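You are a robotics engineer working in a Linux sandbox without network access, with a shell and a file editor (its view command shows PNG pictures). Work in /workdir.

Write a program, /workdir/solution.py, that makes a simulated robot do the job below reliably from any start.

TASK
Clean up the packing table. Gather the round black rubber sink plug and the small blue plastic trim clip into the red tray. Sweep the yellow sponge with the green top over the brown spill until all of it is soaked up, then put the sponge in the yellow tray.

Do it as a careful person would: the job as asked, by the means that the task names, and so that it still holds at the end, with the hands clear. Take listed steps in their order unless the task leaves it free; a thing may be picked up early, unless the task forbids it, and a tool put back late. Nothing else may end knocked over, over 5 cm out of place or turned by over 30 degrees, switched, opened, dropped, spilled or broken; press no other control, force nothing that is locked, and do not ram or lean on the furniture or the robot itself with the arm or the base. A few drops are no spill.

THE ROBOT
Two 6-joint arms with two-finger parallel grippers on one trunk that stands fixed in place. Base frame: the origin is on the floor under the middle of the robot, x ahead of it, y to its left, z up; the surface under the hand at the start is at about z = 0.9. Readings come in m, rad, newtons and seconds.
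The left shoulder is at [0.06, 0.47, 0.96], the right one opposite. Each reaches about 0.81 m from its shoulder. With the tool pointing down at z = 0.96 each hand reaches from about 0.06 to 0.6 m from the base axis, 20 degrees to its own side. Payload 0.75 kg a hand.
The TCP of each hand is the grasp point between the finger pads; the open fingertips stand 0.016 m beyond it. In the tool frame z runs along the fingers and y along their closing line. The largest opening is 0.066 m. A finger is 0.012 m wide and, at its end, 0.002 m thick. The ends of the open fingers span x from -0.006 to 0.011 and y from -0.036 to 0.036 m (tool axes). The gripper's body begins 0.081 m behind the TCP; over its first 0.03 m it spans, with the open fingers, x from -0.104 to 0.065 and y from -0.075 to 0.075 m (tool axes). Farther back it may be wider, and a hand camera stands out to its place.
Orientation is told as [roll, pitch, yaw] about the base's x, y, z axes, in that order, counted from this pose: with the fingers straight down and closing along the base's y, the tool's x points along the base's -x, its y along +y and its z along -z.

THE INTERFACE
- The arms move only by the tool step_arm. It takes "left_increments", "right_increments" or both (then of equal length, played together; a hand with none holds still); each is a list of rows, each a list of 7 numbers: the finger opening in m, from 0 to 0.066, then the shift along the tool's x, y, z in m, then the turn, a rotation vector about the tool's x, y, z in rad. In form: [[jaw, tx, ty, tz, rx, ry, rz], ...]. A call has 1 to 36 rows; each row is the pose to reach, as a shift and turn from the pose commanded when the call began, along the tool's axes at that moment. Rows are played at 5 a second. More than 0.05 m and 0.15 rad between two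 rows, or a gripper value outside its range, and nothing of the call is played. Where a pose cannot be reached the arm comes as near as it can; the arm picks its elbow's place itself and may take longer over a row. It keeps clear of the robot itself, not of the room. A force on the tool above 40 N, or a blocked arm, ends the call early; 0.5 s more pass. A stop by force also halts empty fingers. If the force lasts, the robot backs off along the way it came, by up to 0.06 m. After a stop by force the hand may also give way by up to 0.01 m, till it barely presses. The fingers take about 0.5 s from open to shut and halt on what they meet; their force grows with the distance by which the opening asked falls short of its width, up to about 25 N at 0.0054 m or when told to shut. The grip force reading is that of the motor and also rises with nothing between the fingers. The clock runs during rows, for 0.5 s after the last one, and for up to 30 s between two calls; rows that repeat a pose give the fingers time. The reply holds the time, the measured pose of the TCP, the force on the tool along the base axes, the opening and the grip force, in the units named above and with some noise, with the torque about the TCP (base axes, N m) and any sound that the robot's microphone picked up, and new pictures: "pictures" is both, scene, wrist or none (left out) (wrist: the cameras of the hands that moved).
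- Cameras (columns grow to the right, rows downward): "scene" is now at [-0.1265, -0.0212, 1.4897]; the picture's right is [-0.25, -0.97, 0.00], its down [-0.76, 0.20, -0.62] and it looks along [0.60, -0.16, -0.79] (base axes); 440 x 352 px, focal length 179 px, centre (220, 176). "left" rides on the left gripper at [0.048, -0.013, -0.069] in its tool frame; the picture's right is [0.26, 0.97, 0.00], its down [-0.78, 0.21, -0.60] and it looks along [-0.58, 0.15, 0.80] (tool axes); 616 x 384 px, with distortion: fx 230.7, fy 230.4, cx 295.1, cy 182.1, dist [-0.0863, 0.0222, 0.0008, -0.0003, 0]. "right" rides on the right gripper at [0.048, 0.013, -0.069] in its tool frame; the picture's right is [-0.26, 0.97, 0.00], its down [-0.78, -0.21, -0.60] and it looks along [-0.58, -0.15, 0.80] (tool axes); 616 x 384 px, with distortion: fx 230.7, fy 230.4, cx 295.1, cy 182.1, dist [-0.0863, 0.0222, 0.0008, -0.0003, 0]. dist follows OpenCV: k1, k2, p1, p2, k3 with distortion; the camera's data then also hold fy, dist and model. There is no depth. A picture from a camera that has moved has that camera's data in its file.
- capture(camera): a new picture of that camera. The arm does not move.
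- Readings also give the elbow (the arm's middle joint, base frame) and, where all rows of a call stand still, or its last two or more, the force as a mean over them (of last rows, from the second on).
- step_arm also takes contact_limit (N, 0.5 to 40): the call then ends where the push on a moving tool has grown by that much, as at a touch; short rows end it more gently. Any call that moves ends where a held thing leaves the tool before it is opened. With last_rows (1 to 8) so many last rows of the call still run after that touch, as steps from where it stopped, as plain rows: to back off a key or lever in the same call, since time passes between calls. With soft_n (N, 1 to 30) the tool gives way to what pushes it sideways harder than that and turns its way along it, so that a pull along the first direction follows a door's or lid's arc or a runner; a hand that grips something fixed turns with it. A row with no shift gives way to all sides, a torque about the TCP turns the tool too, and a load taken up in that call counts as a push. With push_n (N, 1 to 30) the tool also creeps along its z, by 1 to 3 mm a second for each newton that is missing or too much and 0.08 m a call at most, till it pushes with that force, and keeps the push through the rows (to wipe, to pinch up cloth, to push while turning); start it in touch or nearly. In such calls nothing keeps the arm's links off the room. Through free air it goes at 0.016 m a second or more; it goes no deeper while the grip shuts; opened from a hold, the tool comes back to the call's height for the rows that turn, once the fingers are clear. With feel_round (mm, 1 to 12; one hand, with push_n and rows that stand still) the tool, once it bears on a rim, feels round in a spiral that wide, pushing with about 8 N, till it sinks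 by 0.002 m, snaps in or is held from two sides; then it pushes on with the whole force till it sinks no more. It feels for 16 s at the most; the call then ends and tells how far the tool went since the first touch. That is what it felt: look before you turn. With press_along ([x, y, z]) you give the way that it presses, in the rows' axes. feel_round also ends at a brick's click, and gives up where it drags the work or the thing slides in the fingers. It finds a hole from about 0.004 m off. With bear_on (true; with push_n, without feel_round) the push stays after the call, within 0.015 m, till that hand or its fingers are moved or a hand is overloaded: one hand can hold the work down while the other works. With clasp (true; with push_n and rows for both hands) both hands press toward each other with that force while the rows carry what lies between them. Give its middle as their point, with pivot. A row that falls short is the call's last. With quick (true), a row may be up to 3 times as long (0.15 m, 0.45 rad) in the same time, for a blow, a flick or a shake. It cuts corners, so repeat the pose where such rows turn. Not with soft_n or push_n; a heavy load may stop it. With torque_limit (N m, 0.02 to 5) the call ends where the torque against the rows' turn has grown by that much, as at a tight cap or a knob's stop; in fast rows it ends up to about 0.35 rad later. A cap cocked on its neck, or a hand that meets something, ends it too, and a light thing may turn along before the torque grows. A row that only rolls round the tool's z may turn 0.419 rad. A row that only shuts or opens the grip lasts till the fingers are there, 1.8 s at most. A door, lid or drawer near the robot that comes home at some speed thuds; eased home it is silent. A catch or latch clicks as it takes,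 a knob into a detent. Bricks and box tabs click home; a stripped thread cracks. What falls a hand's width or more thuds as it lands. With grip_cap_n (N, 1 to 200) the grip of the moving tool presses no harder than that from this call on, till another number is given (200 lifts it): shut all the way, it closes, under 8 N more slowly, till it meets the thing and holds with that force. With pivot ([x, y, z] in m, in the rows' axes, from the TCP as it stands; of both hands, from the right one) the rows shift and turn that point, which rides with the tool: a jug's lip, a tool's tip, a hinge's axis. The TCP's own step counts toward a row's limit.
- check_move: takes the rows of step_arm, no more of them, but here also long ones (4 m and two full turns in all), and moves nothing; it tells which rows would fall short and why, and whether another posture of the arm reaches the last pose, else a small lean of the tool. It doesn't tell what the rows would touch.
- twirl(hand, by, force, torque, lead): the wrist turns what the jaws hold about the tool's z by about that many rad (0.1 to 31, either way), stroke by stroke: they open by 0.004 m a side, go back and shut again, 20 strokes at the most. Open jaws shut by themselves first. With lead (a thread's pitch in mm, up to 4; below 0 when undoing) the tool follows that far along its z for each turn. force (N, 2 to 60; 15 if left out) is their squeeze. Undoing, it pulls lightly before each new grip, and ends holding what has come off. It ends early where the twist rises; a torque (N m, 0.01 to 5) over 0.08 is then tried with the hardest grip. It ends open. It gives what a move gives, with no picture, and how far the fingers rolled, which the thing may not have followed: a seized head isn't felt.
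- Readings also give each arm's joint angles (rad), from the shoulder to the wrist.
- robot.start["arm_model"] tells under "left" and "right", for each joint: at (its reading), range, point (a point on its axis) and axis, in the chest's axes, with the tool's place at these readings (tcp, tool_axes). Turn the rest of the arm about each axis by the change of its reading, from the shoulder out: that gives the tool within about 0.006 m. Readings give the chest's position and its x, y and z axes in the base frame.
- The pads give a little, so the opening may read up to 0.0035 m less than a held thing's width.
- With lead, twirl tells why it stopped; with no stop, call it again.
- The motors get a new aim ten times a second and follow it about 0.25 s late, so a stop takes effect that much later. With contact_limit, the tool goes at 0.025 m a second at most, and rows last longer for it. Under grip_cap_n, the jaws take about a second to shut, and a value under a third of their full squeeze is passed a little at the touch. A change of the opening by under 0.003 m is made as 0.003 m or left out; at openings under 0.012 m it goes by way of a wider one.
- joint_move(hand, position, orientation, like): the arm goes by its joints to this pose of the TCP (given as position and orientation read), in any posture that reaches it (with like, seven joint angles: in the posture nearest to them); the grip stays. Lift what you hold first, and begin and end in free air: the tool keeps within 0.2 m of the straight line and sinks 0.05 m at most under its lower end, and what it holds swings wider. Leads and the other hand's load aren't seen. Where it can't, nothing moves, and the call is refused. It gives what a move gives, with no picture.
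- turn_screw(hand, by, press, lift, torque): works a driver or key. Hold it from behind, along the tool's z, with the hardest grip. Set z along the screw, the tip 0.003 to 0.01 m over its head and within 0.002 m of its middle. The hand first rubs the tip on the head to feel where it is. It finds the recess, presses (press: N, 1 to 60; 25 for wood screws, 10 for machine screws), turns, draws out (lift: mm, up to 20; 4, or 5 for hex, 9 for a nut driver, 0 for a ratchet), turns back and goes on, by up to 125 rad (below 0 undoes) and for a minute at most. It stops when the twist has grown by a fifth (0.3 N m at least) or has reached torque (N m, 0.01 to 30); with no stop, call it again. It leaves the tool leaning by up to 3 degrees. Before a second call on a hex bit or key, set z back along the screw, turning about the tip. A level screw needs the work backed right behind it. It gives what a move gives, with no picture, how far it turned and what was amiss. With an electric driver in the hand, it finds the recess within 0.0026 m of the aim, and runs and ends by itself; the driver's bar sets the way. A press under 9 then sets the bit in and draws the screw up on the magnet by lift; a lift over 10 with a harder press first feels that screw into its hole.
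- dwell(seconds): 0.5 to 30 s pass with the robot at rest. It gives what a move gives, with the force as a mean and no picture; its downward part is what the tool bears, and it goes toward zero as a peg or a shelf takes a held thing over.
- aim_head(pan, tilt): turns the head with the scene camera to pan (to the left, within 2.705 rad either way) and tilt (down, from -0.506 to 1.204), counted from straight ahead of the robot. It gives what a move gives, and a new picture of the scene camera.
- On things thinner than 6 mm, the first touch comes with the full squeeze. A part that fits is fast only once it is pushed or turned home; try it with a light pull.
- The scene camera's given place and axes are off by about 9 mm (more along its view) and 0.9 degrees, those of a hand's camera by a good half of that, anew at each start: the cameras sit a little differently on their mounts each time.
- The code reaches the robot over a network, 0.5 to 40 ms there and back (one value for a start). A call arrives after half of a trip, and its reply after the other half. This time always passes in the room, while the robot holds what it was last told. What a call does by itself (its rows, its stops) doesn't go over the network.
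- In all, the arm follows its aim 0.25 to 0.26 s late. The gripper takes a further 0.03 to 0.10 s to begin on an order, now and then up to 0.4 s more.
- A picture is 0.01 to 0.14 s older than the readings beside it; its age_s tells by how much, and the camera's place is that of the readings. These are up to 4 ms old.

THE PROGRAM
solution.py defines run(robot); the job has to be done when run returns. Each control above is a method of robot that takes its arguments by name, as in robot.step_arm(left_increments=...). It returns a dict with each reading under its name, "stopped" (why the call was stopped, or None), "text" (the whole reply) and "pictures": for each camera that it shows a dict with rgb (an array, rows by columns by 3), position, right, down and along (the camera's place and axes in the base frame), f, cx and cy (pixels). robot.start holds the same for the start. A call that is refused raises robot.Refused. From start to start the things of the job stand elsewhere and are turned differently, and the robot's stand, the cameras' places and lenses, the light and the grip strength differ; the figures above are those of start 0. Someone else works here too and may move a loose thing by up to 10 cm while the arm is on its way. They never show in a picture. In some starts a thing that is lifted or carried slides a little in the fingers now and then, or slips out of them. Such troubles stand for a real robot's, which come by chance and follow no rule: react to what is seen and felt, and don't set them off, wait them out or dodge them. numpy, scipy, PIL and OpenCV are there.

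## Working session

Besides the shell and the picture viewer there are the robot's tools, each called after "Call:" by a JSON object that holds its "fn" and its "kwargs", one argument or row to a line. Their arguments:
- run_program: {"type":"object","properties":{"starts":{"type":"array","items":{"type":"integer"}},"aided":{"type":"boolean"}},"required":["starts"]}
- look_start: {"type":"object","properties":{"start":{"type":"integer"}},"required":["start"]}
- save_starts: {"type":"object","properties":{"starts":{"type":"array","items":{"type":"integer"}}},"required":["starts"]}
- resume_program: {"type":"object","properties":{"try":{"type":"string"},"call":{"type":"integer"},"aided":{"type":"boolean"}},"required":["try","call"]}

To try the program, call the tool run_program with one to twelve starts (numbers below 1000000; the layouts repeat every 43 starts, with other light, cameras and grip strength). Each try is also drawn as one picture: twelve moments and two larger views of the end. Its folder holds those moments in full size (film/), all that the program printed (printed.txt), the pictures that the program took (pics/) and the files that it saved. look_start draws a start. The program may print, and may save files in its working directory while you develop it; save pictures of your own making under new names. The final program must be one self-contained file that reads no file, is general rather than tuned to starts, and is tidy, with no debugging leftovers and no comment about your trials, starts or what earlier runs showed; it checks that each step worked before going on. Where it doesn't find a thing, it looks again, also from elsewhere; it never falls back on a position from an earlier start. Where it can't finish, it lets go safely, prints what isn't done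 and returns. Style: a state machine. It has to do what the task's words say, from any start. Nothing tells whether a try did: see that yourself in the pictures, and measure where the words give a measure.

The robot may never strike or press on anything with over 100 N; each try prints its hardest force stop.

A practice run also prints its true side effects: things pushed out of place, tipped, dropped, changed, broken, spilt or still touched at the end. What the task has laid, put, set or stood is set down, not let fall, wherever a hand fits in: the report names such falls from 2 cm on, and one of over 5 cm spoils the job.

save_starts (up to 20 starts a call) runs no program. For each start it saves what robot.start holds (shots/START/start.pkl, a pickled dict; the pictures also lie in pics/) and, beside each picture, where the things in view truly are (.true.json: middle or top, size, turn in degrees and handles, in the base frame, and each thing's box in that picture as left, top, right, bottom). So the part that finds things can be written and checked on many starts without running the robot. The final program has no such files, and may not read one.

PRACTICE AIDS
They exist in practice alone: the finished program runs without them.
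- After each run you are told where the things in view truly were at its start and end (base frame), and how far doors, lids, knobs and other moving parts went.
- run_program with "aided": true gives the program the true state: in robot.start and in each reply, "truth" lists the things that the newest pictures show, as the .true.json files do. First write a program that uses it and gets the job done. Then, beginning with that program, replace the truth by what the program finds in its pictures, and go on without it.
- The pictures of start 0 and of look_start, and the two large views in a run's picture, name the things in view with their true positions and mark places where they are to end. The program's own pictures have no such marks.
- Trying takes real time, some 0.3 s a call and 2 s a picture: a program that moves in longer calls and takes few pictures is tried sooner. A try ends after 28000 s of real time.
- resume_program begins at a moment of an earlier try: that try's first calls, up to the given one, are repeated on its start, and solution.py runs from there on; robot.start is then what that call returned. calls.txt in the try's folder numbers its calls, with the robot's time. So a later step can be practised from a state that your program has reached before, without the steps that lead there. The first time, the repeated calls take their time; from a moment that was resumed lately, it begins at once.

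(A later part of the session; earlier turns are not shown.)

Call:
{"fn": "run_program", "kwargs": {
  "starts": [452,453,454,455,456,457,458]
}}

```text
start 452: the program ran to its end; ended at 260 s after 149 calls; force stops 0; side effects: none; picture: runs/080_start452/film.png
truly, at the start (base frame, m): trim clip middle [0.366, 0.198, 0.909], turned -159.0 degrees; parts tray middle [0.423, 0.079, 0.92], turned -157.0 degrees; sink plug middle [0.655, 0.194, 0.91], turned 164.0 degrees; sponge middle [0.448, -0.155, 0.916]; parts tray middle [0.637, -0.135, 0.915], turned 11.0 degrees; brake pad box middle [0.43, -0.4, 0.937], turned -86.0 degrees
truly, at the end (base frame, m): trim clip middle [0.421, 0.104, 0.913], turned 109.0 degrees; parts tray middle [0.429, 0.082, 0.92], turned -157.0 degrees; sink plug middle [0.454, 0.077, 0.914], turned 167.0 degrees; sponge middle [0.635, -0.134, 0.92]; parts tray middle [0.636, -0.136, 0.915], turned 11.0 degrees; fuel filter box middle [0.43, -0.58, 0.97], turned -98.0 degrees; brake pad box middle [0.43, -0.4, 0.937], turned -86.0 degrees; parts tray middle [0.42, -0.8, 0.93], turned -90.0 degrees
truly, parts that move: top packing table drawer slides from 0 (shut) to 336 (open) mm: 0 at the start, 0 to 0 on the way, 0 at the end; second packing table drawer slides from 0 (shut) to 336 (open) mm: 0 at the start, 0 to 0 on the way, 0 at the end
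The job is done.

start 453: the program ran to its end; ended at 300 s after 169 calls; force stops 0; side effects: none; picture: runs/080_start453/film.png
truly, at the start (base frame, m): trim clip middle [0.322, 0.262, 0.909], turned -142.0 degrees; parts tray middle [0.472, 0.12, 0.92], turned 94.0 degrees; sink plug middle [0.658, 0.244, 0.91], turned 44.0 degrees; sponge middle [0.301, -0.133, 0.916]; parts tray middle [0.561, -0.082, 0.915], turned 67.0 degrees; brake pad box middle [0.38, -0.35, 0.937], turned -86.0 degrees
truly, at the end (base frame, m): trim clip middle [0.449, 0.109, 0.913], turned -177.0 degrees; parts tray middle [0.475, 0.122, 0.92], turned 94.0 degrees; sink plug middle [0.497, 0.109, 0.914], turned 25.0 degrees; sponge middle [0.555, -0.078, 0.92]; parts tray middle [0.561, -0.082, 0.915], turned 67.0 degrees; fuel filter box middle [0.38, -0.53, 0.97], turned -98.0 degrees; brake pad box middle [0.38, -0.35, 0.937], turned -86.0 degrees; parts tray middle [0.37, -0.75, 0.93], turned -90.0 degrees
truly, parts that move: top packing table drawer slides from 0 (shut) to 336 (open) mm: 0 at the start, 0 to 0 on the way, 0 at the end; second packing table drawer slides from 0 (shut) to 336 (open) mm: 0 at the start, 0 to 0 on the way, 0 at the end
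PICK_PART: the sink plug is not where it was
The job is done.

start 454: the program ran to its end; ended at 328 s after 152 calls; force stops 0; side effects: none; picture: runs/080_start454/film.png
truly, at the start (base frame, m): trim clip middle [0.508, 0.309, 0.909], turned 138.0 degrees; parts tray middle [0.375, 0.093, 0.92], turned 33.0 degrees; sink plug middle [0.629, 0.077, 0.91], turned 65.0 degrees; sponge middle [0.362, -0.218, 0.916]; parts tray middle [0.634, -0.143, 0.915], turned -92.0 degrees; brake pad box middle [0.43, -0.4, 0.937], turned -86.0 degrees
truly, at the end (base frame, m): trim clip middle [0.358, 0.11, 0.913], turned 131.0 degrees; parts tray middle [0.378, 0.096, 0.92], turned 33.0 degrees; sink plug middle [0.719, 0.044, 0.91], turned 69.0 degrees; sponge middle [0.642, -0.146, 0.92]; parts tray middle [0.633, -0.145, 0.915], turned -92.0 degrees; fuel filter box middle [0.43, -0.58, 0.97], turned -98.0 degrees; brake pad box middle [0.43, -0.4, 0.937], turned -86.0 degrees; parts tray middle [0.42, -0.8, 0.93], turned -90.0 degrees
truly, parts that move: top packing table drawer slides from 0 (shut) to 336 (open) mm: 0 at the start, 0 to 0 on the way, 0 at the end; scanner clear key slides from 0 (shut) to 4 (open) mm: -0 at the start, -0 to -0 on the way, -0 at the end; second packing table drawer slides from 0 (shut) to 336 (open) mm: 0 at the start, 0 to 0 on the way, 0 at the end
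PICK_PART: the sink plug is not where it was
PICK_PART: it lies out of reach
PICK_PART: it lies out of reach
PICK_PART: it lies out of reach
PICK_PART: it lies out of reach
PICK_PART: it lies out of reach
PICK_PART: it lies out of reach
PICK_PART: it lies out of reach
PICK_PART: it lies out of reach
PICK_PART: it lies out of reach
PICK_PART: it lies out of reach
PICK_PART: it lies out of reach
Not done: putting away the sink plug

start 455: the program ran to its end; ended at 269 s after 161 calls; force stops 0; side effects: none; picture: runs/080_start455/film.png
truly, at the start (base frame, m): trim clip middle [0.534, 0.175, 0.909], turned 143.0 degrees; parts tray middle [0.404, 0.092, 0.92], turned -123.0 degrees; sink plug middle [0.494, 0.27, 0.91], turned -140.0 degrees; sponge middle [0.374, -0.249, 0.916]; parts tray middle [0.552, -0.193, 0.915], turned -170.0 degrees; brake pad box middle [0.43, -0.4, 0.937], turned -86.0 degrees
truly, at the end (base frame, m): trim clip middle [0.385, 0.109, 0.913], turned 149.0 degrees; parts tray middle [0.406, 0.095, 0.92], turned -123.0 degrees; sink plug middle [0.414, 0.072, 0.914], turned 168.0 degrees; sponge middle [0.553, -0.193, 0.92]; parts tray middle [0.552, -0.193, 0.915], turned -170.0 degrees; fuel filter box middle [0.43, -0.58, 0.97], turned -98.0 degrees; brake pad box middle [0.43, -0.4, 0.937], turned -86.0 degrees; parts tray middle [0.42, -0.8, 0.93], turned -90.0 degrees
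truly, parts that move: top packing table drawer slides from 0 (shut) to 336 (open) mm: 0 at the start, 0 to 0 on the way, 0 at the end; scanner clear key slides from 0 (shut) to 4 (open) mm: -0 at the start, -0 to -0 on the way, -0 at the end; second packing table drawer slides from 0 (shut) to 336 (open) mm: 0 at the start, 0 to 0 on the way, 0 at the end
The job is done.

start 456: the program ran to its end; ended at 302 s after 175 calls; force stops 0; side effects: none; picture: runs/080_start456/film.png
truly, at the start (base frame, m): trim clip middle [0.428, 0.298, 0.909], turned 86.0 degrees; parts tray middle [0.421, 0.144, 0.92], turned -158.0 degrees; sink plug middle [0.546, 0.17, 0.91], turned -168.0 degrees; sponge middle [0.387, -0.178, 0.916]; parts tray middle [0.547, -0.08, 0.915], turned -100.0 degrees; brake pad box middle [0.38, -0.35, 0.937], turned -86.0 degrees
truly, at the end (base frame, m): trim clip middle [0.405, 0.166, 0.913], turned 114.0 degrees; parts tray middle [0.42, 0.145, 0.92], turned -157.0 degrees; sink plug middle [0.441, 0.137, 0.914], turned -155.0 degrees; sponge middle [0.546, -0.08, 0.92]; parts tray middle [0.547, -0.08, 0.915], turned -100.0 degrees; fuel filter box middle [0.38, -0.53, 0.97], turned -98.0 degrees; brake pad box middle [0.38, -0.35, 0.937], turned -86.0 degrees; parts tray middle [0.37, -0.75, 0.93], turned -90.0 degrees
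truly, parts that move: top packing table drawer slides from 0 (shut) to 336 (open) mm: 0 at the start, 0 to 0 on the way, 0 at the end; second packing table drawer slides from 0 (shut) to 336 (open) mm: 0 at the start, 0 to 0 on the way, 0 at the end
PICK_PART: the sink plug is not where it was
The job is done.

start 457: the program ran to its end; ended at 257 s after 144 calls; force stops 0; side effects: none; picture: runs/080_start457/film.png
truly, at the start (base frame, m): trim clip middle [0.327, 0.187, 0.909], turned 85.0 degrees; parts tray middle [0.396, 0.082, 0.92], turned -172.0 degrees; sink plug middle [0.702, 0.094, 0.91], turned -43.0 degrees; sponge middle [0.348, -0.189, 0.916]; parts tray middle [0.584, -0.227, 0.915], turned -29.0 degrees; brake pad box middle [0.43, -0.4, 0.937], turned -86.0 degrees; fuel filter box middle [0.43, -0.58, 0.97], turned -98.0 degrees
truly, at the end (base frame, m): trim clip middle [0.388, 0.106, 0.913], turned 91.0 degrees; parts tray middle [0.399, 0.081, 0.92], turned -172.0 degrees; sink plug middle [0.406, 0.072, 0.914], turned -48.0 degrees; sponge middle [0.584, -0.23, 0.92]; parts tray middle [0.584, -0.227, 0.915], turned -29.0 degrees; fuel filter box middle [0.43, -0.58, 0.97], turned -98.0 degrees; brake pad box middle [0.43, -0.4, 0.937], turned -86.0 degrees; parts tray middle [0.42, -0.8, 0.93], turned -90.0 degrees
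truly, parts that move: top packing table drawer slides from 0 (shut) to 336 (open) mm: 0 at the start, 0 to 0 on the way, 0 at the end; scanner clear key slides from 0 (shut) to 4 (open) mm: -0 at the start, -0 to -0 on the way, -0 at the end; second packing table drawer slides from 0 (shut) to 336 (open) mm: 0 at the start, 0 to 0 on the way, 0 at the end
The job is done.

start 458: the program ran to its end; ended at 453 s after 259 calls; force stops 12, the hardest at 40 N; side effects: none; picture: runs/080_start458/film.png
truly, at the start (base frame, m): parts tray middle [0.483, -0.137, 0.92], turned 96.0 degrees; sink plug middle [0.644, -0.133, 0.91], turned 51.0 degrees; sponge middle [0.415, -0.392, 0.916]; parts tray middle [0.676, -0.3, 0.915], turned -136.0 degrees; brake pad box middle [0.43, -0.6, 0.937], turned -86.0 degrees
truly, at the end (base frame, m): trim clip middle [0.512, -0.154, 0.913], turned 149.0 degrees; parts tray middle [0.486, -0.138, 0.92], turned 94.0 degrees; sink plug middle [0.494, -0.123, 0.914], turned 69.0 degrees; sponge middle [0.668, -0.308, 0.92]; parts tray middle [0.674, -0.301, 0.915], turned -136.0 degrees; brake pad box middle [0.43, -0.6, 0.937], turned -86.0 degrees; fuel filter box middle [0.43, -0.78, 0.97], turned -98.0 degrees
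truly, parts that move: top packing table drawer slides from 0 (shut) to 336 (open) mm: 0 at the start, 0 to 0 on the way, 0 at the end; second packing table drawer slides from 0 (shut) to 336 (open) mm: 0 at the start, 0 to 0 on the way, 0 at the end
PICK_PART: the trim clip is not where it was
WIPE: the right arm was stopped on its way
WIPE: the right arm was stopped on its way
WIPE: the right arm was stopped on its way
WIPE: the right arm was stopped on its way
WIPE: the right arm was stopped on its way
WIPE: the right arm was stopped on its way
WIPE: the right arm was stopped on its way
WIPE: the right arm was stopped on its way
WIPE: the right arm was stopped on its way
WIPE: the right arm was stopped on its way
WIPE: the right arm was stopped on its way
WIPE: the right arm was stopped on its way
Not done: wiping up the spill
```

```bash
cd /workdir && ls runs | tail -15 && wc -l src/*.py solution.py && cat runs/080_start458/printed.txt && cat runs/080_start454/printed.txt
```

```text
079_start444
079_start445
079_start446
079_start447
079_start448
079_start449
079_start450
079_start451
080_start452
080_start453
080_start454
080_start455
080_start456
080_start457
080_start458
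   174 src/a_geometry.py
   321 src/b_seeing.py
   275 src/c_arm.py
   232 src/d_planning.py
   560 src/e_job.py
  1543 solution.py
  3105 total
PICK_PART: the trim clip is not where it was
WIPE: the right arm was stopped on its way
WIPE: the right arm was stopped on its way
WIPE: the right arm was stopped on its way
WIPE: the right arm was stopped on its way
WIPE: the right arm was stopped on its way
WIPE: the right arm was stopped on its way
WIPE: the right arm was stopped on its way
WIPE: the right arm was stopped on its way
WIPE: the right arm was stopped on its way
WIPE: the right arm was stopped on its way
WIPE: the right arm was stopped on its way
WIPE: the right arm was stopped on its way
Not done: wiping up the spill
PICK_PART: the sink plug is not where it was
PICK_PART: it lies out of reach
PICK_PART: it lies out of reach
PICK_PART: it lies out of reach
PICK_PART: it lies out of reach
PICK_PART: it lies out of reach
PICK_PART: it lies out of reach
PICK_PART: it lies out of reach
PICK_PART: it lies out of reach
PICK_PART: it lies out of reach
PICK_PART: it lies out of reach
PICK_PART: it lies out of reach
Not done: putting away the sink plug
```

```bash
cd /workdir && cat src/c_arm.py
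```

```text
# ---------------------------------------------------------------- one arm

class Setback(Exception):
    """A step did not work out."""


class Hand:
    """One arm with its camera. Poses are corrected by what the pictures tell of the readings' errors."""

    def __init__(self, robot, side):
        self.robot, self.side, self.jaw = robot, side, OPEN
        model = robot.start["arm_model"][side]
        joints = np.array(model["point"]) + robot.start["chest position"]
        self.shoulder = joints[1]
        self.upper_arm = np.linalg.norm(joints[3] - joints[1])
        self.forearm = np.linalg.norm(joints[5] - joints[3])
        self.length = np.linalg.norm(np.array(model["tcp"]) - model["point"][5])
        self.twist, self.rise = np.eye(3), 0.0  # How the hand is truly turned and raised against its readings.
        self.mount, self.calibrations = np.zeros(3), 0  # How its camera is shifted against its given place.
        self.backdrop = 0.0  # The brightest that each pixel has been: only the fingers stay dark.
        self.load, self.places, self.shapes = None, {}, {}
        self.read(robot.start)
        self.sent = self.reading
        self.look()

    def read(self, reply):
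        axes = Rotation.from_euler("xyz", reply[self.side + "_orientation"]).as_matrix() @ DOWN
        self.reading = (np.array(reply[self.side + "_position"], float), axes)
        self.force = np.array(reply.get(self.side + "_mean force", reply[self.side + "_force"]))
        self.width = reply[self.side + "_grip_width"]
        self.squeeze = reply[self.side + "_finger_force"]
        self.picture = (reply.get("pictures") or {}).get(self.side)

    def bearing(self, xy):
        return math.atan2(xy[Y] - self.shoulder[Y], xy[X] - self.shoulder[X])

    def to_pose(self, position, axes):
        roll, pitch, yaw = Rotation.from_matrix(self.twist @ axes @ DOWN).as_euler("xyz")
        bearing = self.bearing(position)
        return np.r_[position + UP * self.rise, bearing + wrap(yaw - bearing), -pitch, roll]

    def from_pose(self, pose):
        return pose[..., :3] - UP * self.rise, self.twist.T @ tool_axes(pose)

    @property
    def pose(self):
        return self.to_pose(*self.reading)

    @property
    def tips(self):
        return drawn_back(self.pose, -TIP)[:3]

    @property
    def aim(self):
        return self.to_pose(*self.sent)

    def slack(self, poses):
        """For each pose, the arm's length to spare, up to what is ample; negative where the wrist can't bend so."""
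        position, axes = self.from_pose(poses)
        wrist = position - self.length * axes[..., Z] - self.shoulder
        span = np.linalg.norm(wrist, axis=1)
        bearing = np.arctan2(wrist[:, Y], wrist[:, X])
        elbow = (span ** 2 + self.forearm ** 2 - self.upper_arm ** 2) / (2 * span * self.forearm)
        slope = np.arcsin(wrist[:, Z] / span) - np.arccos(np.clip(elbow, -1, 1))
        forearm = np.c_[np.cos(bearing) * np.cos(slope), np.sin(bearing) * np.cos(slope), np.sin(slope)]
        bends = (forearm * axes[..., Z]).sum(1) > math.cos(2.15)
        rolls = np.abs(poses[:, YAW] - bearing) < 2.7
        spare = np.minimum(self.upper_arm + self.forearm - span, AMPLE_SLACK)
        return np.where(bends & rolls & (span > 0.2), spare, -1.0)

    def within_reach(self, pose, enough=AMPLE_SLACK):
        """The pose tilted away from the shoulder, and if need be drawn in, by as little as leaves enough slack."""
        bearing = self.bearing(pose)
        tilts = np.arange(0, max(0.9 - pose[LEAN], 0.05), 0.01)
        poses = pose + np.outer(tilts, [0, 0, 0, 0, math.cos(bearing - pose[YAW]), math.sin(bearing - pose[YAW])])
        slack = np.minimum(self.slack(poses), enough)
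        lack = np.clip(LEAST_SLACK - slack.max(), 0, 0.04)
        return poses[np.argmax(slack)] - np.r_[lack * heading(bearing), 0, 0, 0, 0]

    def above(self, xy, back):
        """A pose from which the camera has xy in full view, with the fingertips so far from it."""
        yaw = self.bearing(xy)
        spot = xy[:2] - 0.1 * back * heading(yaw)
        poses = np.array([pointing(spot, 0, yaw, lean, back) for lean in np.arange(0, 1.0, 0.02)])
        slack = self.slack(poses)
        if slack.max() < LEAST_SLACK:
            raise Setback("it lies out of reach")
        return poses[np.argmax(slack)]

    def holding(self):
        if self.load is SPONGE:
            return self.squeeze > 1.5
        return self.load is not None and self.width > 0.003

    def row(self, position, axes):
        origin, frame = self.sent
        turn = Rotation.from_matrix(frame.T @ axes).as_rotvec()
        return np.r_[self.jaw, frame.T @ (position - origin), turn].tolist()

    def move(self, *waypoints, jaw=None, stride=0.03, rest=1, look=False, **options):
        """Goes straight from waypoint to waypoint. Raises a Setback when blocked or when the load is lost."""
        self.jaw = self.jaw if jaw is None else float(np.clip(jaw, 0, OPEN))
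        path = [self.aim]
        for goal in waypoints:
            change = goal - path[-1]
            count = math.ceil(max(np.linalg.norm(change[:3]), 0.23 * np.abs(change[3:]).sum(), stride) / stride)
            path += list(np.linspace(path[-1], goal, count + 1)[1:])
        path = path[1:] + [path[-1]] * rest
        for first in range(0, len(path), MOST_ROWS):
            part = [self.from_pose(pose) for pose in path[first:first + MOST_ROWS]]
            rows = [self.row(*pose) for pose in part]
            pictures = "wrist" if look and first + MOST_ROWS >= len(path) else "none"
            reply = self.robot.step_arm(**{self.side + "_increments": rows}, pictures=pictures, **options)
            self.read(reply)
            stopped = reply["stopped"] or ("out of reach" if "out of reach" in reply["text"] else "")
            self.sent = self.reading if stopped else part[-1]
            if self.load and not self.holding():
                raise Setback(f"the {self.load.name} slipped out of the fingers")
            false_alarm = re.search(r"row (\d+).*held thing", stopped)  # The load only gave in the fingers.
            if false_alarm and waypoints:
                return self.move(*path[first + int(false_alarm[1]):], stride=stride, look=look)
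            if stopped and waypoints:
                raise Setback(f"the {self.side} arm was stopped on its way")

    def nudge(self, goal, **options):
        """Moves by what the readings lack of the goal, which makes up for the soft joints."""
        self.move(self.aim + goal - self.pose, **options)

    def settle(self, goal):
        for _ in range(4):
            self.nudge(goal)
            if np.abs(goal - self.pose)[:3].max() < 0.002:
                return

    def creep(self, tips):
        """Goes slowly up or down, without the jump of a joint that has stuck, till the fingertips are at this z."""
        way = np.sign(tips - self.tips[Z])
        for _ in range(20):
            if way * (tips - self.tips[Z]) < 0.001:
                return
            self.move(self.within_reach(shifted(self.aim, up=0.005 * way)), stride=0.002)

    def travel(self, goal, height=0.1 + SAG, **options):
        """Goes to a pose with the TCP at least so high over the table on the way."""
        start, end = (shifted(pose, up=max(0.0, TABLE + height - pose[Z])) for pose in (self.aim, goal))
        count = 2 + int(distance(start, end) / 0.06 + abs(end[YAW] - start[YAW]) / 0.5)
        route = [self.within_reach(pose) for pose in np.linspace(start, end, count)]
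        self.move(*route, self.within_reach(goal), **options)

    def rise_by(self, height, **options):
        pressing = max(0.0, self.pose[Z] - self.aim[Z])
        self.move(self.within_reach(shifted(self.aim, up=height + pressing)), **options)

    def lower(self, goal, beyond=0.008):
        """Comes down to a pose, or a little beyond, till the hand meets something. Gives the height left over."""
        enough = self.slack(goal[None])[0]
        for _ in range(20):
            before = self.pose[Z]
            left = before - goal[Z]
            if left < 0.001 - beyond:
                break
            step = float(np.clip(left - 0.004, 0.004, 0.01))
            if left > 0.008:
                self.nudge(self.within_reach(shifted(goal, up=left - step), enough), rest=2)
            else:
                self.move(shifted(self.aim, up=-step), rest=2)
            if before - self.pose[Z] < 0.6 * step and self.force[Z] > 9:
                self.move(shifted(self.aim, up=min((self.force[Z] - 7) / 2300, 0.008)))
                break
        dbg('    lowered, off', self.pose - goal)
        return self.pose[Z] - goal[Z]

    def brush(self, path, jaw):
        """Comes down at the start of a path and follows it slowly, pushing along what lies in the way."""
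        self.travel(shifted(path[0], up=0.04 + SAG), height=0.12 + SAG, jaw=jaw)
        if self.lower(shifted(path[0], up=-0.003), beyond=0.0) > 0.012:
            raise Setback("the fingers met something on their way down")
        self.creep(self.tips[Z] + 0.003)
        for pose in path[1:]:
            self.nudge(pose, stride=0.005)
        self.rise_by(0.05, stride=0.01)
        self.move(jaw=OPEN)

    def release(self, opening=OPEN):
        self.load = None
        self.move(jaw=opening, rest=3)

    def shift_jaw(self, opening, still):
        """Changes the opening while the left (1) or the right (-1) finger stays where it is."""
        for jaw in np.linspace(self.jaw, opening, 5)[1:]:
            self.move(shifted(self.aim, left=still * (self.jaw - jaw) / 2), jaw=jaw)

    def look(self):
        """The hand camera's view from where the hand is now, with the camera's place corrected."""
        if self.picture is None:
            self.move(look=True)
        view = View(self.picture)
        position, axes = self.reading
        if self.width > OPEN - 0.001:
            if self.calibrations < CALIBRATIONS:
                self.backdrop = np.maximum(self.backdrop, view.image.max(2))
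                self.calibrate(view)
            view.hidden = cv2.dilate((self.backdrop < 0.55).astype(np.uint8), np.ones((3, 3))) > 0
        if self.load is PLUG:  # It covers the middle of the picture.
            view.illegible |= view.mask("dark")
        view.pivot = position + UP * self.rise
        view.position = view.pivot + self.twist @ (view.position - position + axes @ self.mount)
        view.axes = self.twist @ view.axes
        return view

    def calibrate(self, view):
        """Finds where the camera sits on the hand from the corners of the two open fingertips."""
        position, axes = self.reading
        dark = cv2.resize(self.backdrop, None, fx=4, fy=4) < 0.55
        corners = []
        for inward, left in ((1, 95), (-1, 295)):
            window = dark[4 * 60:4 * 220, 4 * left:4 * (left + 200)].astype(np.uint8)
            count, labels, stats, _ = cv2.connectedComponentsWithStats(window)
            if count < 2:
                return
            v, u = np.nonzero(labels == 1 + np.argmax(stats[1:, cv2.CC_STAT_AREA]))
            sideways = 1.0 if (inward == 1) == (self.side == "left") else 0.2
            k = np.argmax(inward * sideways * u - v)
            corners.append([(u[k] - 1.5) / 4 + left, (v[k] - 1.5) / 4 + 60])
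        rays = view.rays(corners) @ axes
        pair = np.column_stack([-rays[0], rays[1]])
        depths = np.linalg.lstsq(pair, [0, OPEN, 0], rcond=None)[0]
        mount = np.array([0.006, 0.0, TIP]) - depths @ rays / 2 - axes.T @ (view.position - position)
        if np.linalg.norm(pair @ depths - [0, OPEN, 0]) < 0.0015 and np.linalg.norm(mount) < 0.028:
            self.mount = mount
            self.calibrations += 1
        dbg('    calibrate', self.side, self.calibrations, mount, np.linalg.norm(pair @ depths - [0, OPEN, 0]).round(4))

    def see(self, thing, near, doubt=FINE):
        """The thing's place in the hand's picture, or None. What the fit tells of the hand's errors is kept."""
        view, fit = self.look(), None
        if thing in (PLUG, CLIP):  # It may lie partly behind a tray.
            view.hidden |= view.mask("red") | view.mask("yellow")
            fit = measure(view, thing, doubt, near)
        fit = fit or measure(self.look(), thing, doubt, near)
        if fit is None:
            return None
        self.twist = rot([fit.error[X], fit.error[Y], 0]) @ self.twist
        self.rise += fit.error[Z]
        self.places[thing], self.shapes[thing] = fit.place, fit.shape
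        dbg('    see', thing.name, 'UPSET' * (fit.shape is not thing), fit.place, 'twist', np.degrees(cv2.Rodrigues(self.twist)[0].ravel()).round(1), 'rise %.4f' % self.rise)
        return fit.place

    def confirm(self, thing, within=0.012):
        """Measures a thing anew. Raises a Setback unless it is still where it was."""
        before = self.places[thing]
        place = self.see(thing, before)
        if place is None or distance(place, before) > within:
            raise Setback(f"the {thing.name} is not where it was")
        return place

    def sponge_ahead(self, level):
        """How far ahead of the fingertips the sponge's middle is. `level` is a pose in which it lay on the table."""
        view, pose = self.look(), self.pose
        turn = tool_axes(level) @ tool_axes(pose).T
        view.position, view.axes = level[:3] + turn @ (view.position - pose[:3]), turn @ view.axes
        rows, columns = np.nonzero(view.mask("green"))
        top = view.on_table(np.c_[columns, rows], GREEN_FROM) if len(rows) else np.empty((0, 2))
        points = in_frame(top, drawn_back(level, -TIP)[[X, Y, YAW]])
        along = points[(np.abs(points[:, Y]) < 0.015) & (np.abs(points[:, X]) < 0.1), X]
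        if len(along) < 200:
            raise Setback("the sponge is not between the fingers")
        dbg('    ahead', np.percentile(along, 0.5) + SPONGE.size[X], np.percentile(along, 99.5) - SPONGE.size[X])
        return float(np.percentile(along, 0.5) + SPONGE.size[X])

    @property
    def obstacles(self):
        return {thing: self.places[thing] for thing in (RED_TRAY, YELLOW_TRAY, CARTON) if thing in self.places}
```

```bash
cd /workdir && cat src/d_planning.py
```

```text
# ---------------------------------------------------------------- choosing poses

def hand_outline(opening):
    """Points on the fingers and on the gripper's body, in the tool's axes."""
    fingers = [[x, side * (opening / 2 + thick), TIP - s] for s in np.arange(0, 0.085, 0.005) for side in (1, -1)
               for x in (-0.006 - 0.28 * s, 0, 0.006 + 0.3 * s) for thick in (0, min(0.002 + 0.55 * s, 0.04))]
    body = itertools.product(np.linspace(-0.104, 0.06, 7), np.linspace(-0.075, 0.075, 7), [-0.081])
    camera = [[x, y, z] for x, z in ((0.052, -0.065), (0.073, -0.1)) for y in (-0.028, 0, 0.028)]
    return np.array(fingers), np.array([*body, *camera])


def carried(poses, points):
    """Where points given in the tool's axes lie in each pose."""
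    return poses[:, None, :3] + np.einsum("nij,pj->npi", tool_axes(poses), points)


def clearance(poses, opening, obstacles, tray=None):
    """For each pose, the room round the hand. The fingers are to go inside `tray`, one of the obstacles."""
    fingers, body = (carried(poses, points) for points in hand_outline(opening))
    gaps = [body[..., Z].min(1) - TABLE]
    for thing, place in obstacles.items():
        gaps += [thing.gap(fingers, place, thing is tray).min(1), thing.gap(body, place).min(1)]
    return np.min(gaps, 0)


def choose(slack, room, cost, ample=0.012):
    """The index of the option that is easiest to reach and has the most room, up to what is ample, for its cost."""
    if slack.max() < LEAST_SLACK:
        raise Setback("it lies out of reach")
    worth = 0.5 * slack + np.minimum(room, ample) + 2 * np.minimum(room, 0) - cost
    best = int(np.argmax(np.where(slack >= LEAST_SLACK, worth, -np.inf)))
    dbg('    choose: slack %.4f room %.4f cost %.4f' % (slack[best], room[best], cost[best]))
    return best


def plan_pick(hand, shape, place, opening, obstacles):
    """The pose for pinching a small part, with the fingertips on the table. A long part is best taken crosswise."""
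    bearing = hand.bearing(place)
    if shape.period:
        turns = [(wrap(place[2] + quarter * math.pi / 2 + skew - bearing), 0.012 * abs(skew) + 0.01 * (quarter % 2))
                 for quarter in range(4) for skew in (-0.4, -0.2, 0, 0.2, 0.4)]
    else:
        turns = [(turn, 0.001 * abs(turn)) for turn in np.linspace(-1.75, 1.75, 15)]
    poses, costs, waist = [], [], 0.014 if shape is UPSET_PLUG else 0.008
    for (turn, cost), lean, short in itertools.product(turns, np.linspace(-0.2, 1.0, 49), (0, 0.006, 0.011)):
        yaw, height = bearing + turn, 0.006 * abs(math.sin(lean))
        ahead = (waist - height) * math.tan(lean) - short
        poses.append(pointing(place[:2] + ahead * heading(yaw), height, yaw, lean))
        costs.append(cost + 0.001 * abs(turn) + 0.01 * abs(lean) + short)
    poses = np.array(poses)
    return poses[choose(hand.slack(poses), clearance(poses, opening, obstacles), np.array(costs))]


def plan_shift(hand, grip, obstacles, front, shoulder):
    """The step along the table that takes a held part into the clear and within easy reach of a shoulder."""
    steps = np.array([[*(length * heading(k * math.pi / 8)), 0, 0, 0, 0]
                      for length in (0.04, 0.08) for k in range(16)])
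    paths = (grip + steps[:, None] * np.linspace(0.25, 1, 4)[:, None]).reshape(-1, 6)
    slack = hand.slack(paths).reshape(len(steps), -1).min(1)
    room = clearance(paths, hand.width, obstacles).reshape(len(steps), -1).min(1)
    tips = drawn_back(grip, -TIP)[:3]
    spots = tips + steps[:, :3]
    gap = np.min([thing.gap(spots, place) for thing, place in obstacles.items()], 0)
    far = np.linalg.norm(spots - shoulder, axis=1)
    risk = np.maximum(min(front, tips[X]) - spots[:, X], 0) + 5 * np.maximum(-room, 0)
    lack = np.maximum(0.06 - gap, 0) + np.maximum(far - 0.52, 0) + 5 * risk
    return steps[choose(slack, room, 0.3 * lack + 0.02 * np.linalg.norm(steps, axis=1))]


def plan_set_down(hand, part, grip, ahead, opening, tray, obstacles, neighbour):
    """The pose for setting a part on the red tray's floor, to one side, clear of the part that is there."""
    bearing = hand.bearing(tray)
    steps = np.linspace(-0.032, 0.032, 9)
    spots = tray[:2] + np.array(list(itertools.product(steps, steps))) @ plane_turn(tray[2]).T
    yaws = bearing + wrap(tray[2] - bearing, math.pi / 8) + np.arange(-4, 5) * math.pi / 8
    leans = np.arange(0, 0.9, 0.08)
    options = np.array([[*spot, *rest] for spot, *rest in itertools.product(spots, yaws, leans, (0.0, 0.008))])
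    xy, (yaw, lean, drop) = options[:, :2], options[:, 2:].T
    radius = part.size[:2].max()
    hanging = (radius + abs(ahead)) * np.abs(np.sin(lean - grip[LEAN]))
    height = WALL + drop + np.maximum(0.006 * np.sin(lean), hanging)
    poses = np.array([shifted(pointing(*option), ahead=-ahead) for option in zip(xy, height, yaw, lean)])
    slack = hand.slack(poses + [0, 0, 0.03, 0, 0, 0])
    room = np.full(len(poses), -1.0)
    room[slack > 0] = clearance(poses[slack > 0], opening, obstacles, RED_TRAY)
    room = np.minimum(room, RED_TRAY.size[X] - WALL - radius - 0.008 - np.abs(in_frame(xy, tray)).max(1))
    cost = 0.004 * np.abs(lean - grip[LEAN]) + 0.0005 * np.abs(yaw - bearing) + 0.5 * drop + 0.2 * height
    if neighbour is None:
        cost -= 0.35 * np.linalg.norm(xy - tray[:2], axis=1)
    else:
        cost -= 0.35 * np.minimum(np.linalg.norm(xy - neighbour[:2], axis=1), 0.045)
    return poses[choose(slack, room, cost, ample=0.005)]


def beside_sponge(place, yaw, lean, along):
    """A pose on the ramp that leads the fingers down on either side of the sponge, so far along from its middle."""
    height = max(0.02 - 0.8 * (along + 0.05), GRIP_HEIGHT) + 0.006 * math.sin(lean)
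    return shifted(pointing(place, height, yaw + wrap(place[2] - yaw, math.pi), lean), ahead=along)


def plan_slide(hand, place, wanted_lean, obstacles):
    """The yaw and lean for sliding the open fingers over an end of the sponge, the lean to grip, and the room."""
    bearing = hand.bearing(place)
    options = [(bearing + wrap(place[2] + turn - bearing), min(lean, most), lean)
               for turn in (0, math.pi) for lean in np.arange(0, 0.66, 0.05) for most in (0.0, 0.1, 0.2, 0.4, 0.6)]
    poses = np.array([beside_sponge(place, yaw, first if along else last, along)
                      for yaw, first, last in options for along in (-0.1, -0.07, -0.04, -0.01, 0.0)])
    slack = hand.slack(poses).reshape(len(options), -1).min(1)
    room = clearance(poses, OPEN, obstacles).reshape(len(options), -1).min(1)
    cost = [0.02 * abs(last - wanted_lean) + 0.01 * abs(first - 0.2) + 0.002 * abs(yaw - bearing)
            for yaw, first, last in options]
    best = choose(slack, room, np.array(cost))
    return *options[best], room[best]


def sponge_rim():
    """Points round the sponge's foot, in its own axes."""
    corners = slab(*(2 * SPONGE.size[:2]), 0.008, [0.0])
    return np.vstack([corners * share for share in ([1, 1, 0], [1, 0, 0], [0, 1, 0], [0.5, 1, 0], [1, 0.5, 0])])


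def free_stretch(hand, poses, ahead, obstacles, margin):
    """The first and the last index of the first run of poses in which the hand and its sponge keep clear, or None."""
    free = (hand.slack(poses) > LEAST_SLACK) & (clearance(poses, hand.width, obstacles) > margin)
    rims = np.array([placed(sponge_rim() + [ahead, 0, 0], pose[[X, Y, YAW]]) for pose in poses])
    for thing, place in obstacles.items():
        free &= thing.gap(rims, place).min(1) > margin
    if not free.any():
        return None
    first = int(np.argmax(free))
    return first, first + int(np.argmin(np.r_[free[first:], False])) - 1


def plan_wipe(hand, spill, grip, ahead, obstacles, margin):
    """Strokes side by side that take the sponge over every point of the spill, each as its two end poses."""
    centre, turns, plans, covers = spill.mean(0), np.linspace(-1.6, 1.6, 17), [], []
    half = np.array([SPONGE.size[X] - 0.004, SPONGE_SQUEEZE / 2 + 0.002])  # The part of the sponge that surely wipes.
    for yaw in hand.bearing(centre) + turns:
        middle, points = np.r_[centre, grip[Z], yaw, grip[LEAN:]], in_frame(spill, np.r_[centre, yaw])
        low, high = points.min(0), points.max(0)
        reach = max((high[Y] - low[Y]) / 2 - 0.005, 0.015)
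        alongs = np.arange(min(low[X], high[X] - 0.06), high[X] - 0.005, 0.003)
        strokes, cover = [], np.full(len(points), -1.0)
        for left in (low[Y] + high[Y]) / 2 + np.linspace(-reach, reach, 5):
            poses = np.array([shifted(middle, ahead=along - ahead, left=left) for along in alongs])
            stretch = free_stretch(hand, poses, ahead, obstacles, margin)
            if stretch:
                first, last = stretch
                strokes.append((poses[first], poses[last]))
                inside = np.c_[points[:, X] - alongs[first] + half[X], alongs[last] + half[X] - points[:, X],
                               half[Y] - np.abs(points[:, Y] - left)]
                cover = np.maximum(cover, inside.min(1))
        plans.append(strokes)
        covers.append(min(cover.min(), 0.015) + 0.001 * len(strokes))
    slack = np.array([AMPLE_SLACK * bool(strokes) for strokes in plans])
    return plans[choose(slack, np.zeros(len(plans)), 0.001 * np.abs(turns) - covers)]


def plan_aside(hand, spill, grip, obstacles):
    """A pose that holds the sponge out of the other hand's view of the spill, and away from the carton."""
    turns = np.linspace(-0.6, 1.0, 9)
    spots = [spill + 0.17 * heading(turn - math.pi / 2) for turn in turns]
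    poses = np.array([[*spot, TABLE + SPONGE_CARRY, hand.bearing(spot), *grip[LEAN:]] for spot in spots])
    room = np.full(len(poses), 0.03)
    if CARTON in obstacles:
        room = CARTON.gap(np.c_[spots, np.full(len(spots), TABLE)], obstacles[CARTON]) - 0.07
    slack = hand.slack(np.array([hand.within_reach(pose) for pose in poses]))
    return poses[choose(slack, room, 0.01 * np.abs(turns), ample=0.02)]


def plan_stow(hand, grip, ahead, tray):
    """The pose in which the held sponge meets the yellow tray's floor, and the one in which it lies flat there."""
    bearing = hand.bearing(tray)
    below = drawn_back(grip, -TIP)[Z] - TABLE
    touching, flat, rooms, costs = [], [], [], []
    for yaw in bearing + wrap(tray[2] - bearing, math.pi / 24) + np.arange(-10, 11) * math.pi / 24:
        edge = in_frame(placed(sponge_rim(), [*tray[:2], yaw]), tray)
        for tilt in np.arange(-0.3, 0.7, 0.025):
            end = -math.copysign(SPONGE.size[X], tilt)
            low_edge = plane_turn(tilt) @ [ahead + end, -below]
            pose = pointing(tray[:2] - (ahead + 0.003) * heading(yaw), WALL + below, yaw, grip[LEAN] + tilt)
            flat.append(pose)
            touching.append(shifted(pose, up=-low_edge[1] - below, ahead=0.6 * (ahead + end - low_edge[0])))
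            rooms.append(YELLOW_TRAY.size[X] - WALL - np.abs(edge).max())
            costs.append(0.015 * abs(tilt) + 0.0005 * abs(yaw - bearing))
    flat = np.array(flat)
    room = np.minimum(rooms, clearance(flat, OPEN, {YELLOW_TRAY: tray}, YELLOW_TRAY))
    best = choose(hand.slack(flat + [0, 0, 0.01, 0, 0, 0]), room, np.array(costs))
    return touching[best], flat[best]


def plan_push(hand, place, obstacles, front):
    """The pose beside the sponge, and the step from it, that push it to where the open fingers have room."""
    bearing, leans = hand.bearing(place), np.arange(-0.4, 0.51, 0.1)
    poses, steps, costs = [], [], []
    for quarter, skew, length in itertools.product(range(4), (-0.5, 0, 0.5), (0.045, 0.09)):
        side = place[2] + quarter * math.pi / 2
        goal = place - [*(length * heading(side + skew)), 0]
        gap = min(thing.gap(np.vstack(SPONGE.placed(goal)), at).min() for thing, at in obstacles.items())
        if gap < 0.005 or goal[X] < min(place[X] - 0.01, front) or distance(goal, hand.shoulder) > 0.6:
            continue
        gain = min(plan_slide(hand, goal, 0.2, obstacles)[-1], 0.012)
        for turn, lean, apart in itertools.product((0, math.pi), leans, (0.014, 0.009, 0.004)):
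            overhang = max(0.0, 0.02 * lean * math.cos(turn))
            spot = place[:2] + (SPONGE.size[quarter % 2] + apart + overhang) * heading(side)
            poses.append(pointing(spot, 0.014, bearing + wrap(side + turn - bearing), lean))
            steps.append(np.r_[-(length + 0.006) * heading(side + skew), 0, 0, 0, 0])
            awkward = 0.002 * abs(lean) + 0.001 * abs(poses[-1][YAW] - bearing) + 0.008 * abs(skew)
            costs.append(awkward + 0.05 * length - 0.5 * (gain + apart))
    if not poses:
        raise Setback("the sponge is hemmed in")
    poses = np.array(poses)
    best = choose(hand.slack(poses), clearance(poses, PUSHING, obstacles), np.array(costs), ample=0.006)
    return poses[best], steps[best]


def plan_brush(hand, spot, way, height, obstacles):
    """Poses that lead the fingertips, at least so high and roughly along a way, up to a spot."""
    bearing, angle = hand.bearing(spot), math.atan2(way[Y], way[X])
    skews, leans = np.linspace(-0.9, 0.9, 7), np.arange(-0.3, 0.91, 0.1)
    options = list(itertools.product(skews, range(4), leans, (0, 0.01)))
    paths = np.array([[pointing(spot[:2] - back * heading(angle + skew), height + extra,
                                bearing + wrap(angle + skew + quarter * math.pi / 2 - bearing), lean)
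                       for back in np.linspace(0.075, 0.005, 8) + quarter % 2 * PUSHING / 2]
                      for skew, quarter, lean, extra in options])
    slack = hand.slack(paths.reshape(-1, 6)).reshape(len(paths), -1).min(1)
    room = clearance(paths.reshape(-1, 6), PUSHING, obstacles).reshape(len(paths), -1).min(1)
    cost = [0.015 * skew ** 2 + 0.005 * (quarter % 2) + 0.003 * abs(lean) + 0.2 * extra
            for skew, quarter, lean, extra in options]
    return paths[choose(slack, room, cost + 0.001 * np.abs(paths[:, 0, YAW] - bearing), ample=0.008)]
```

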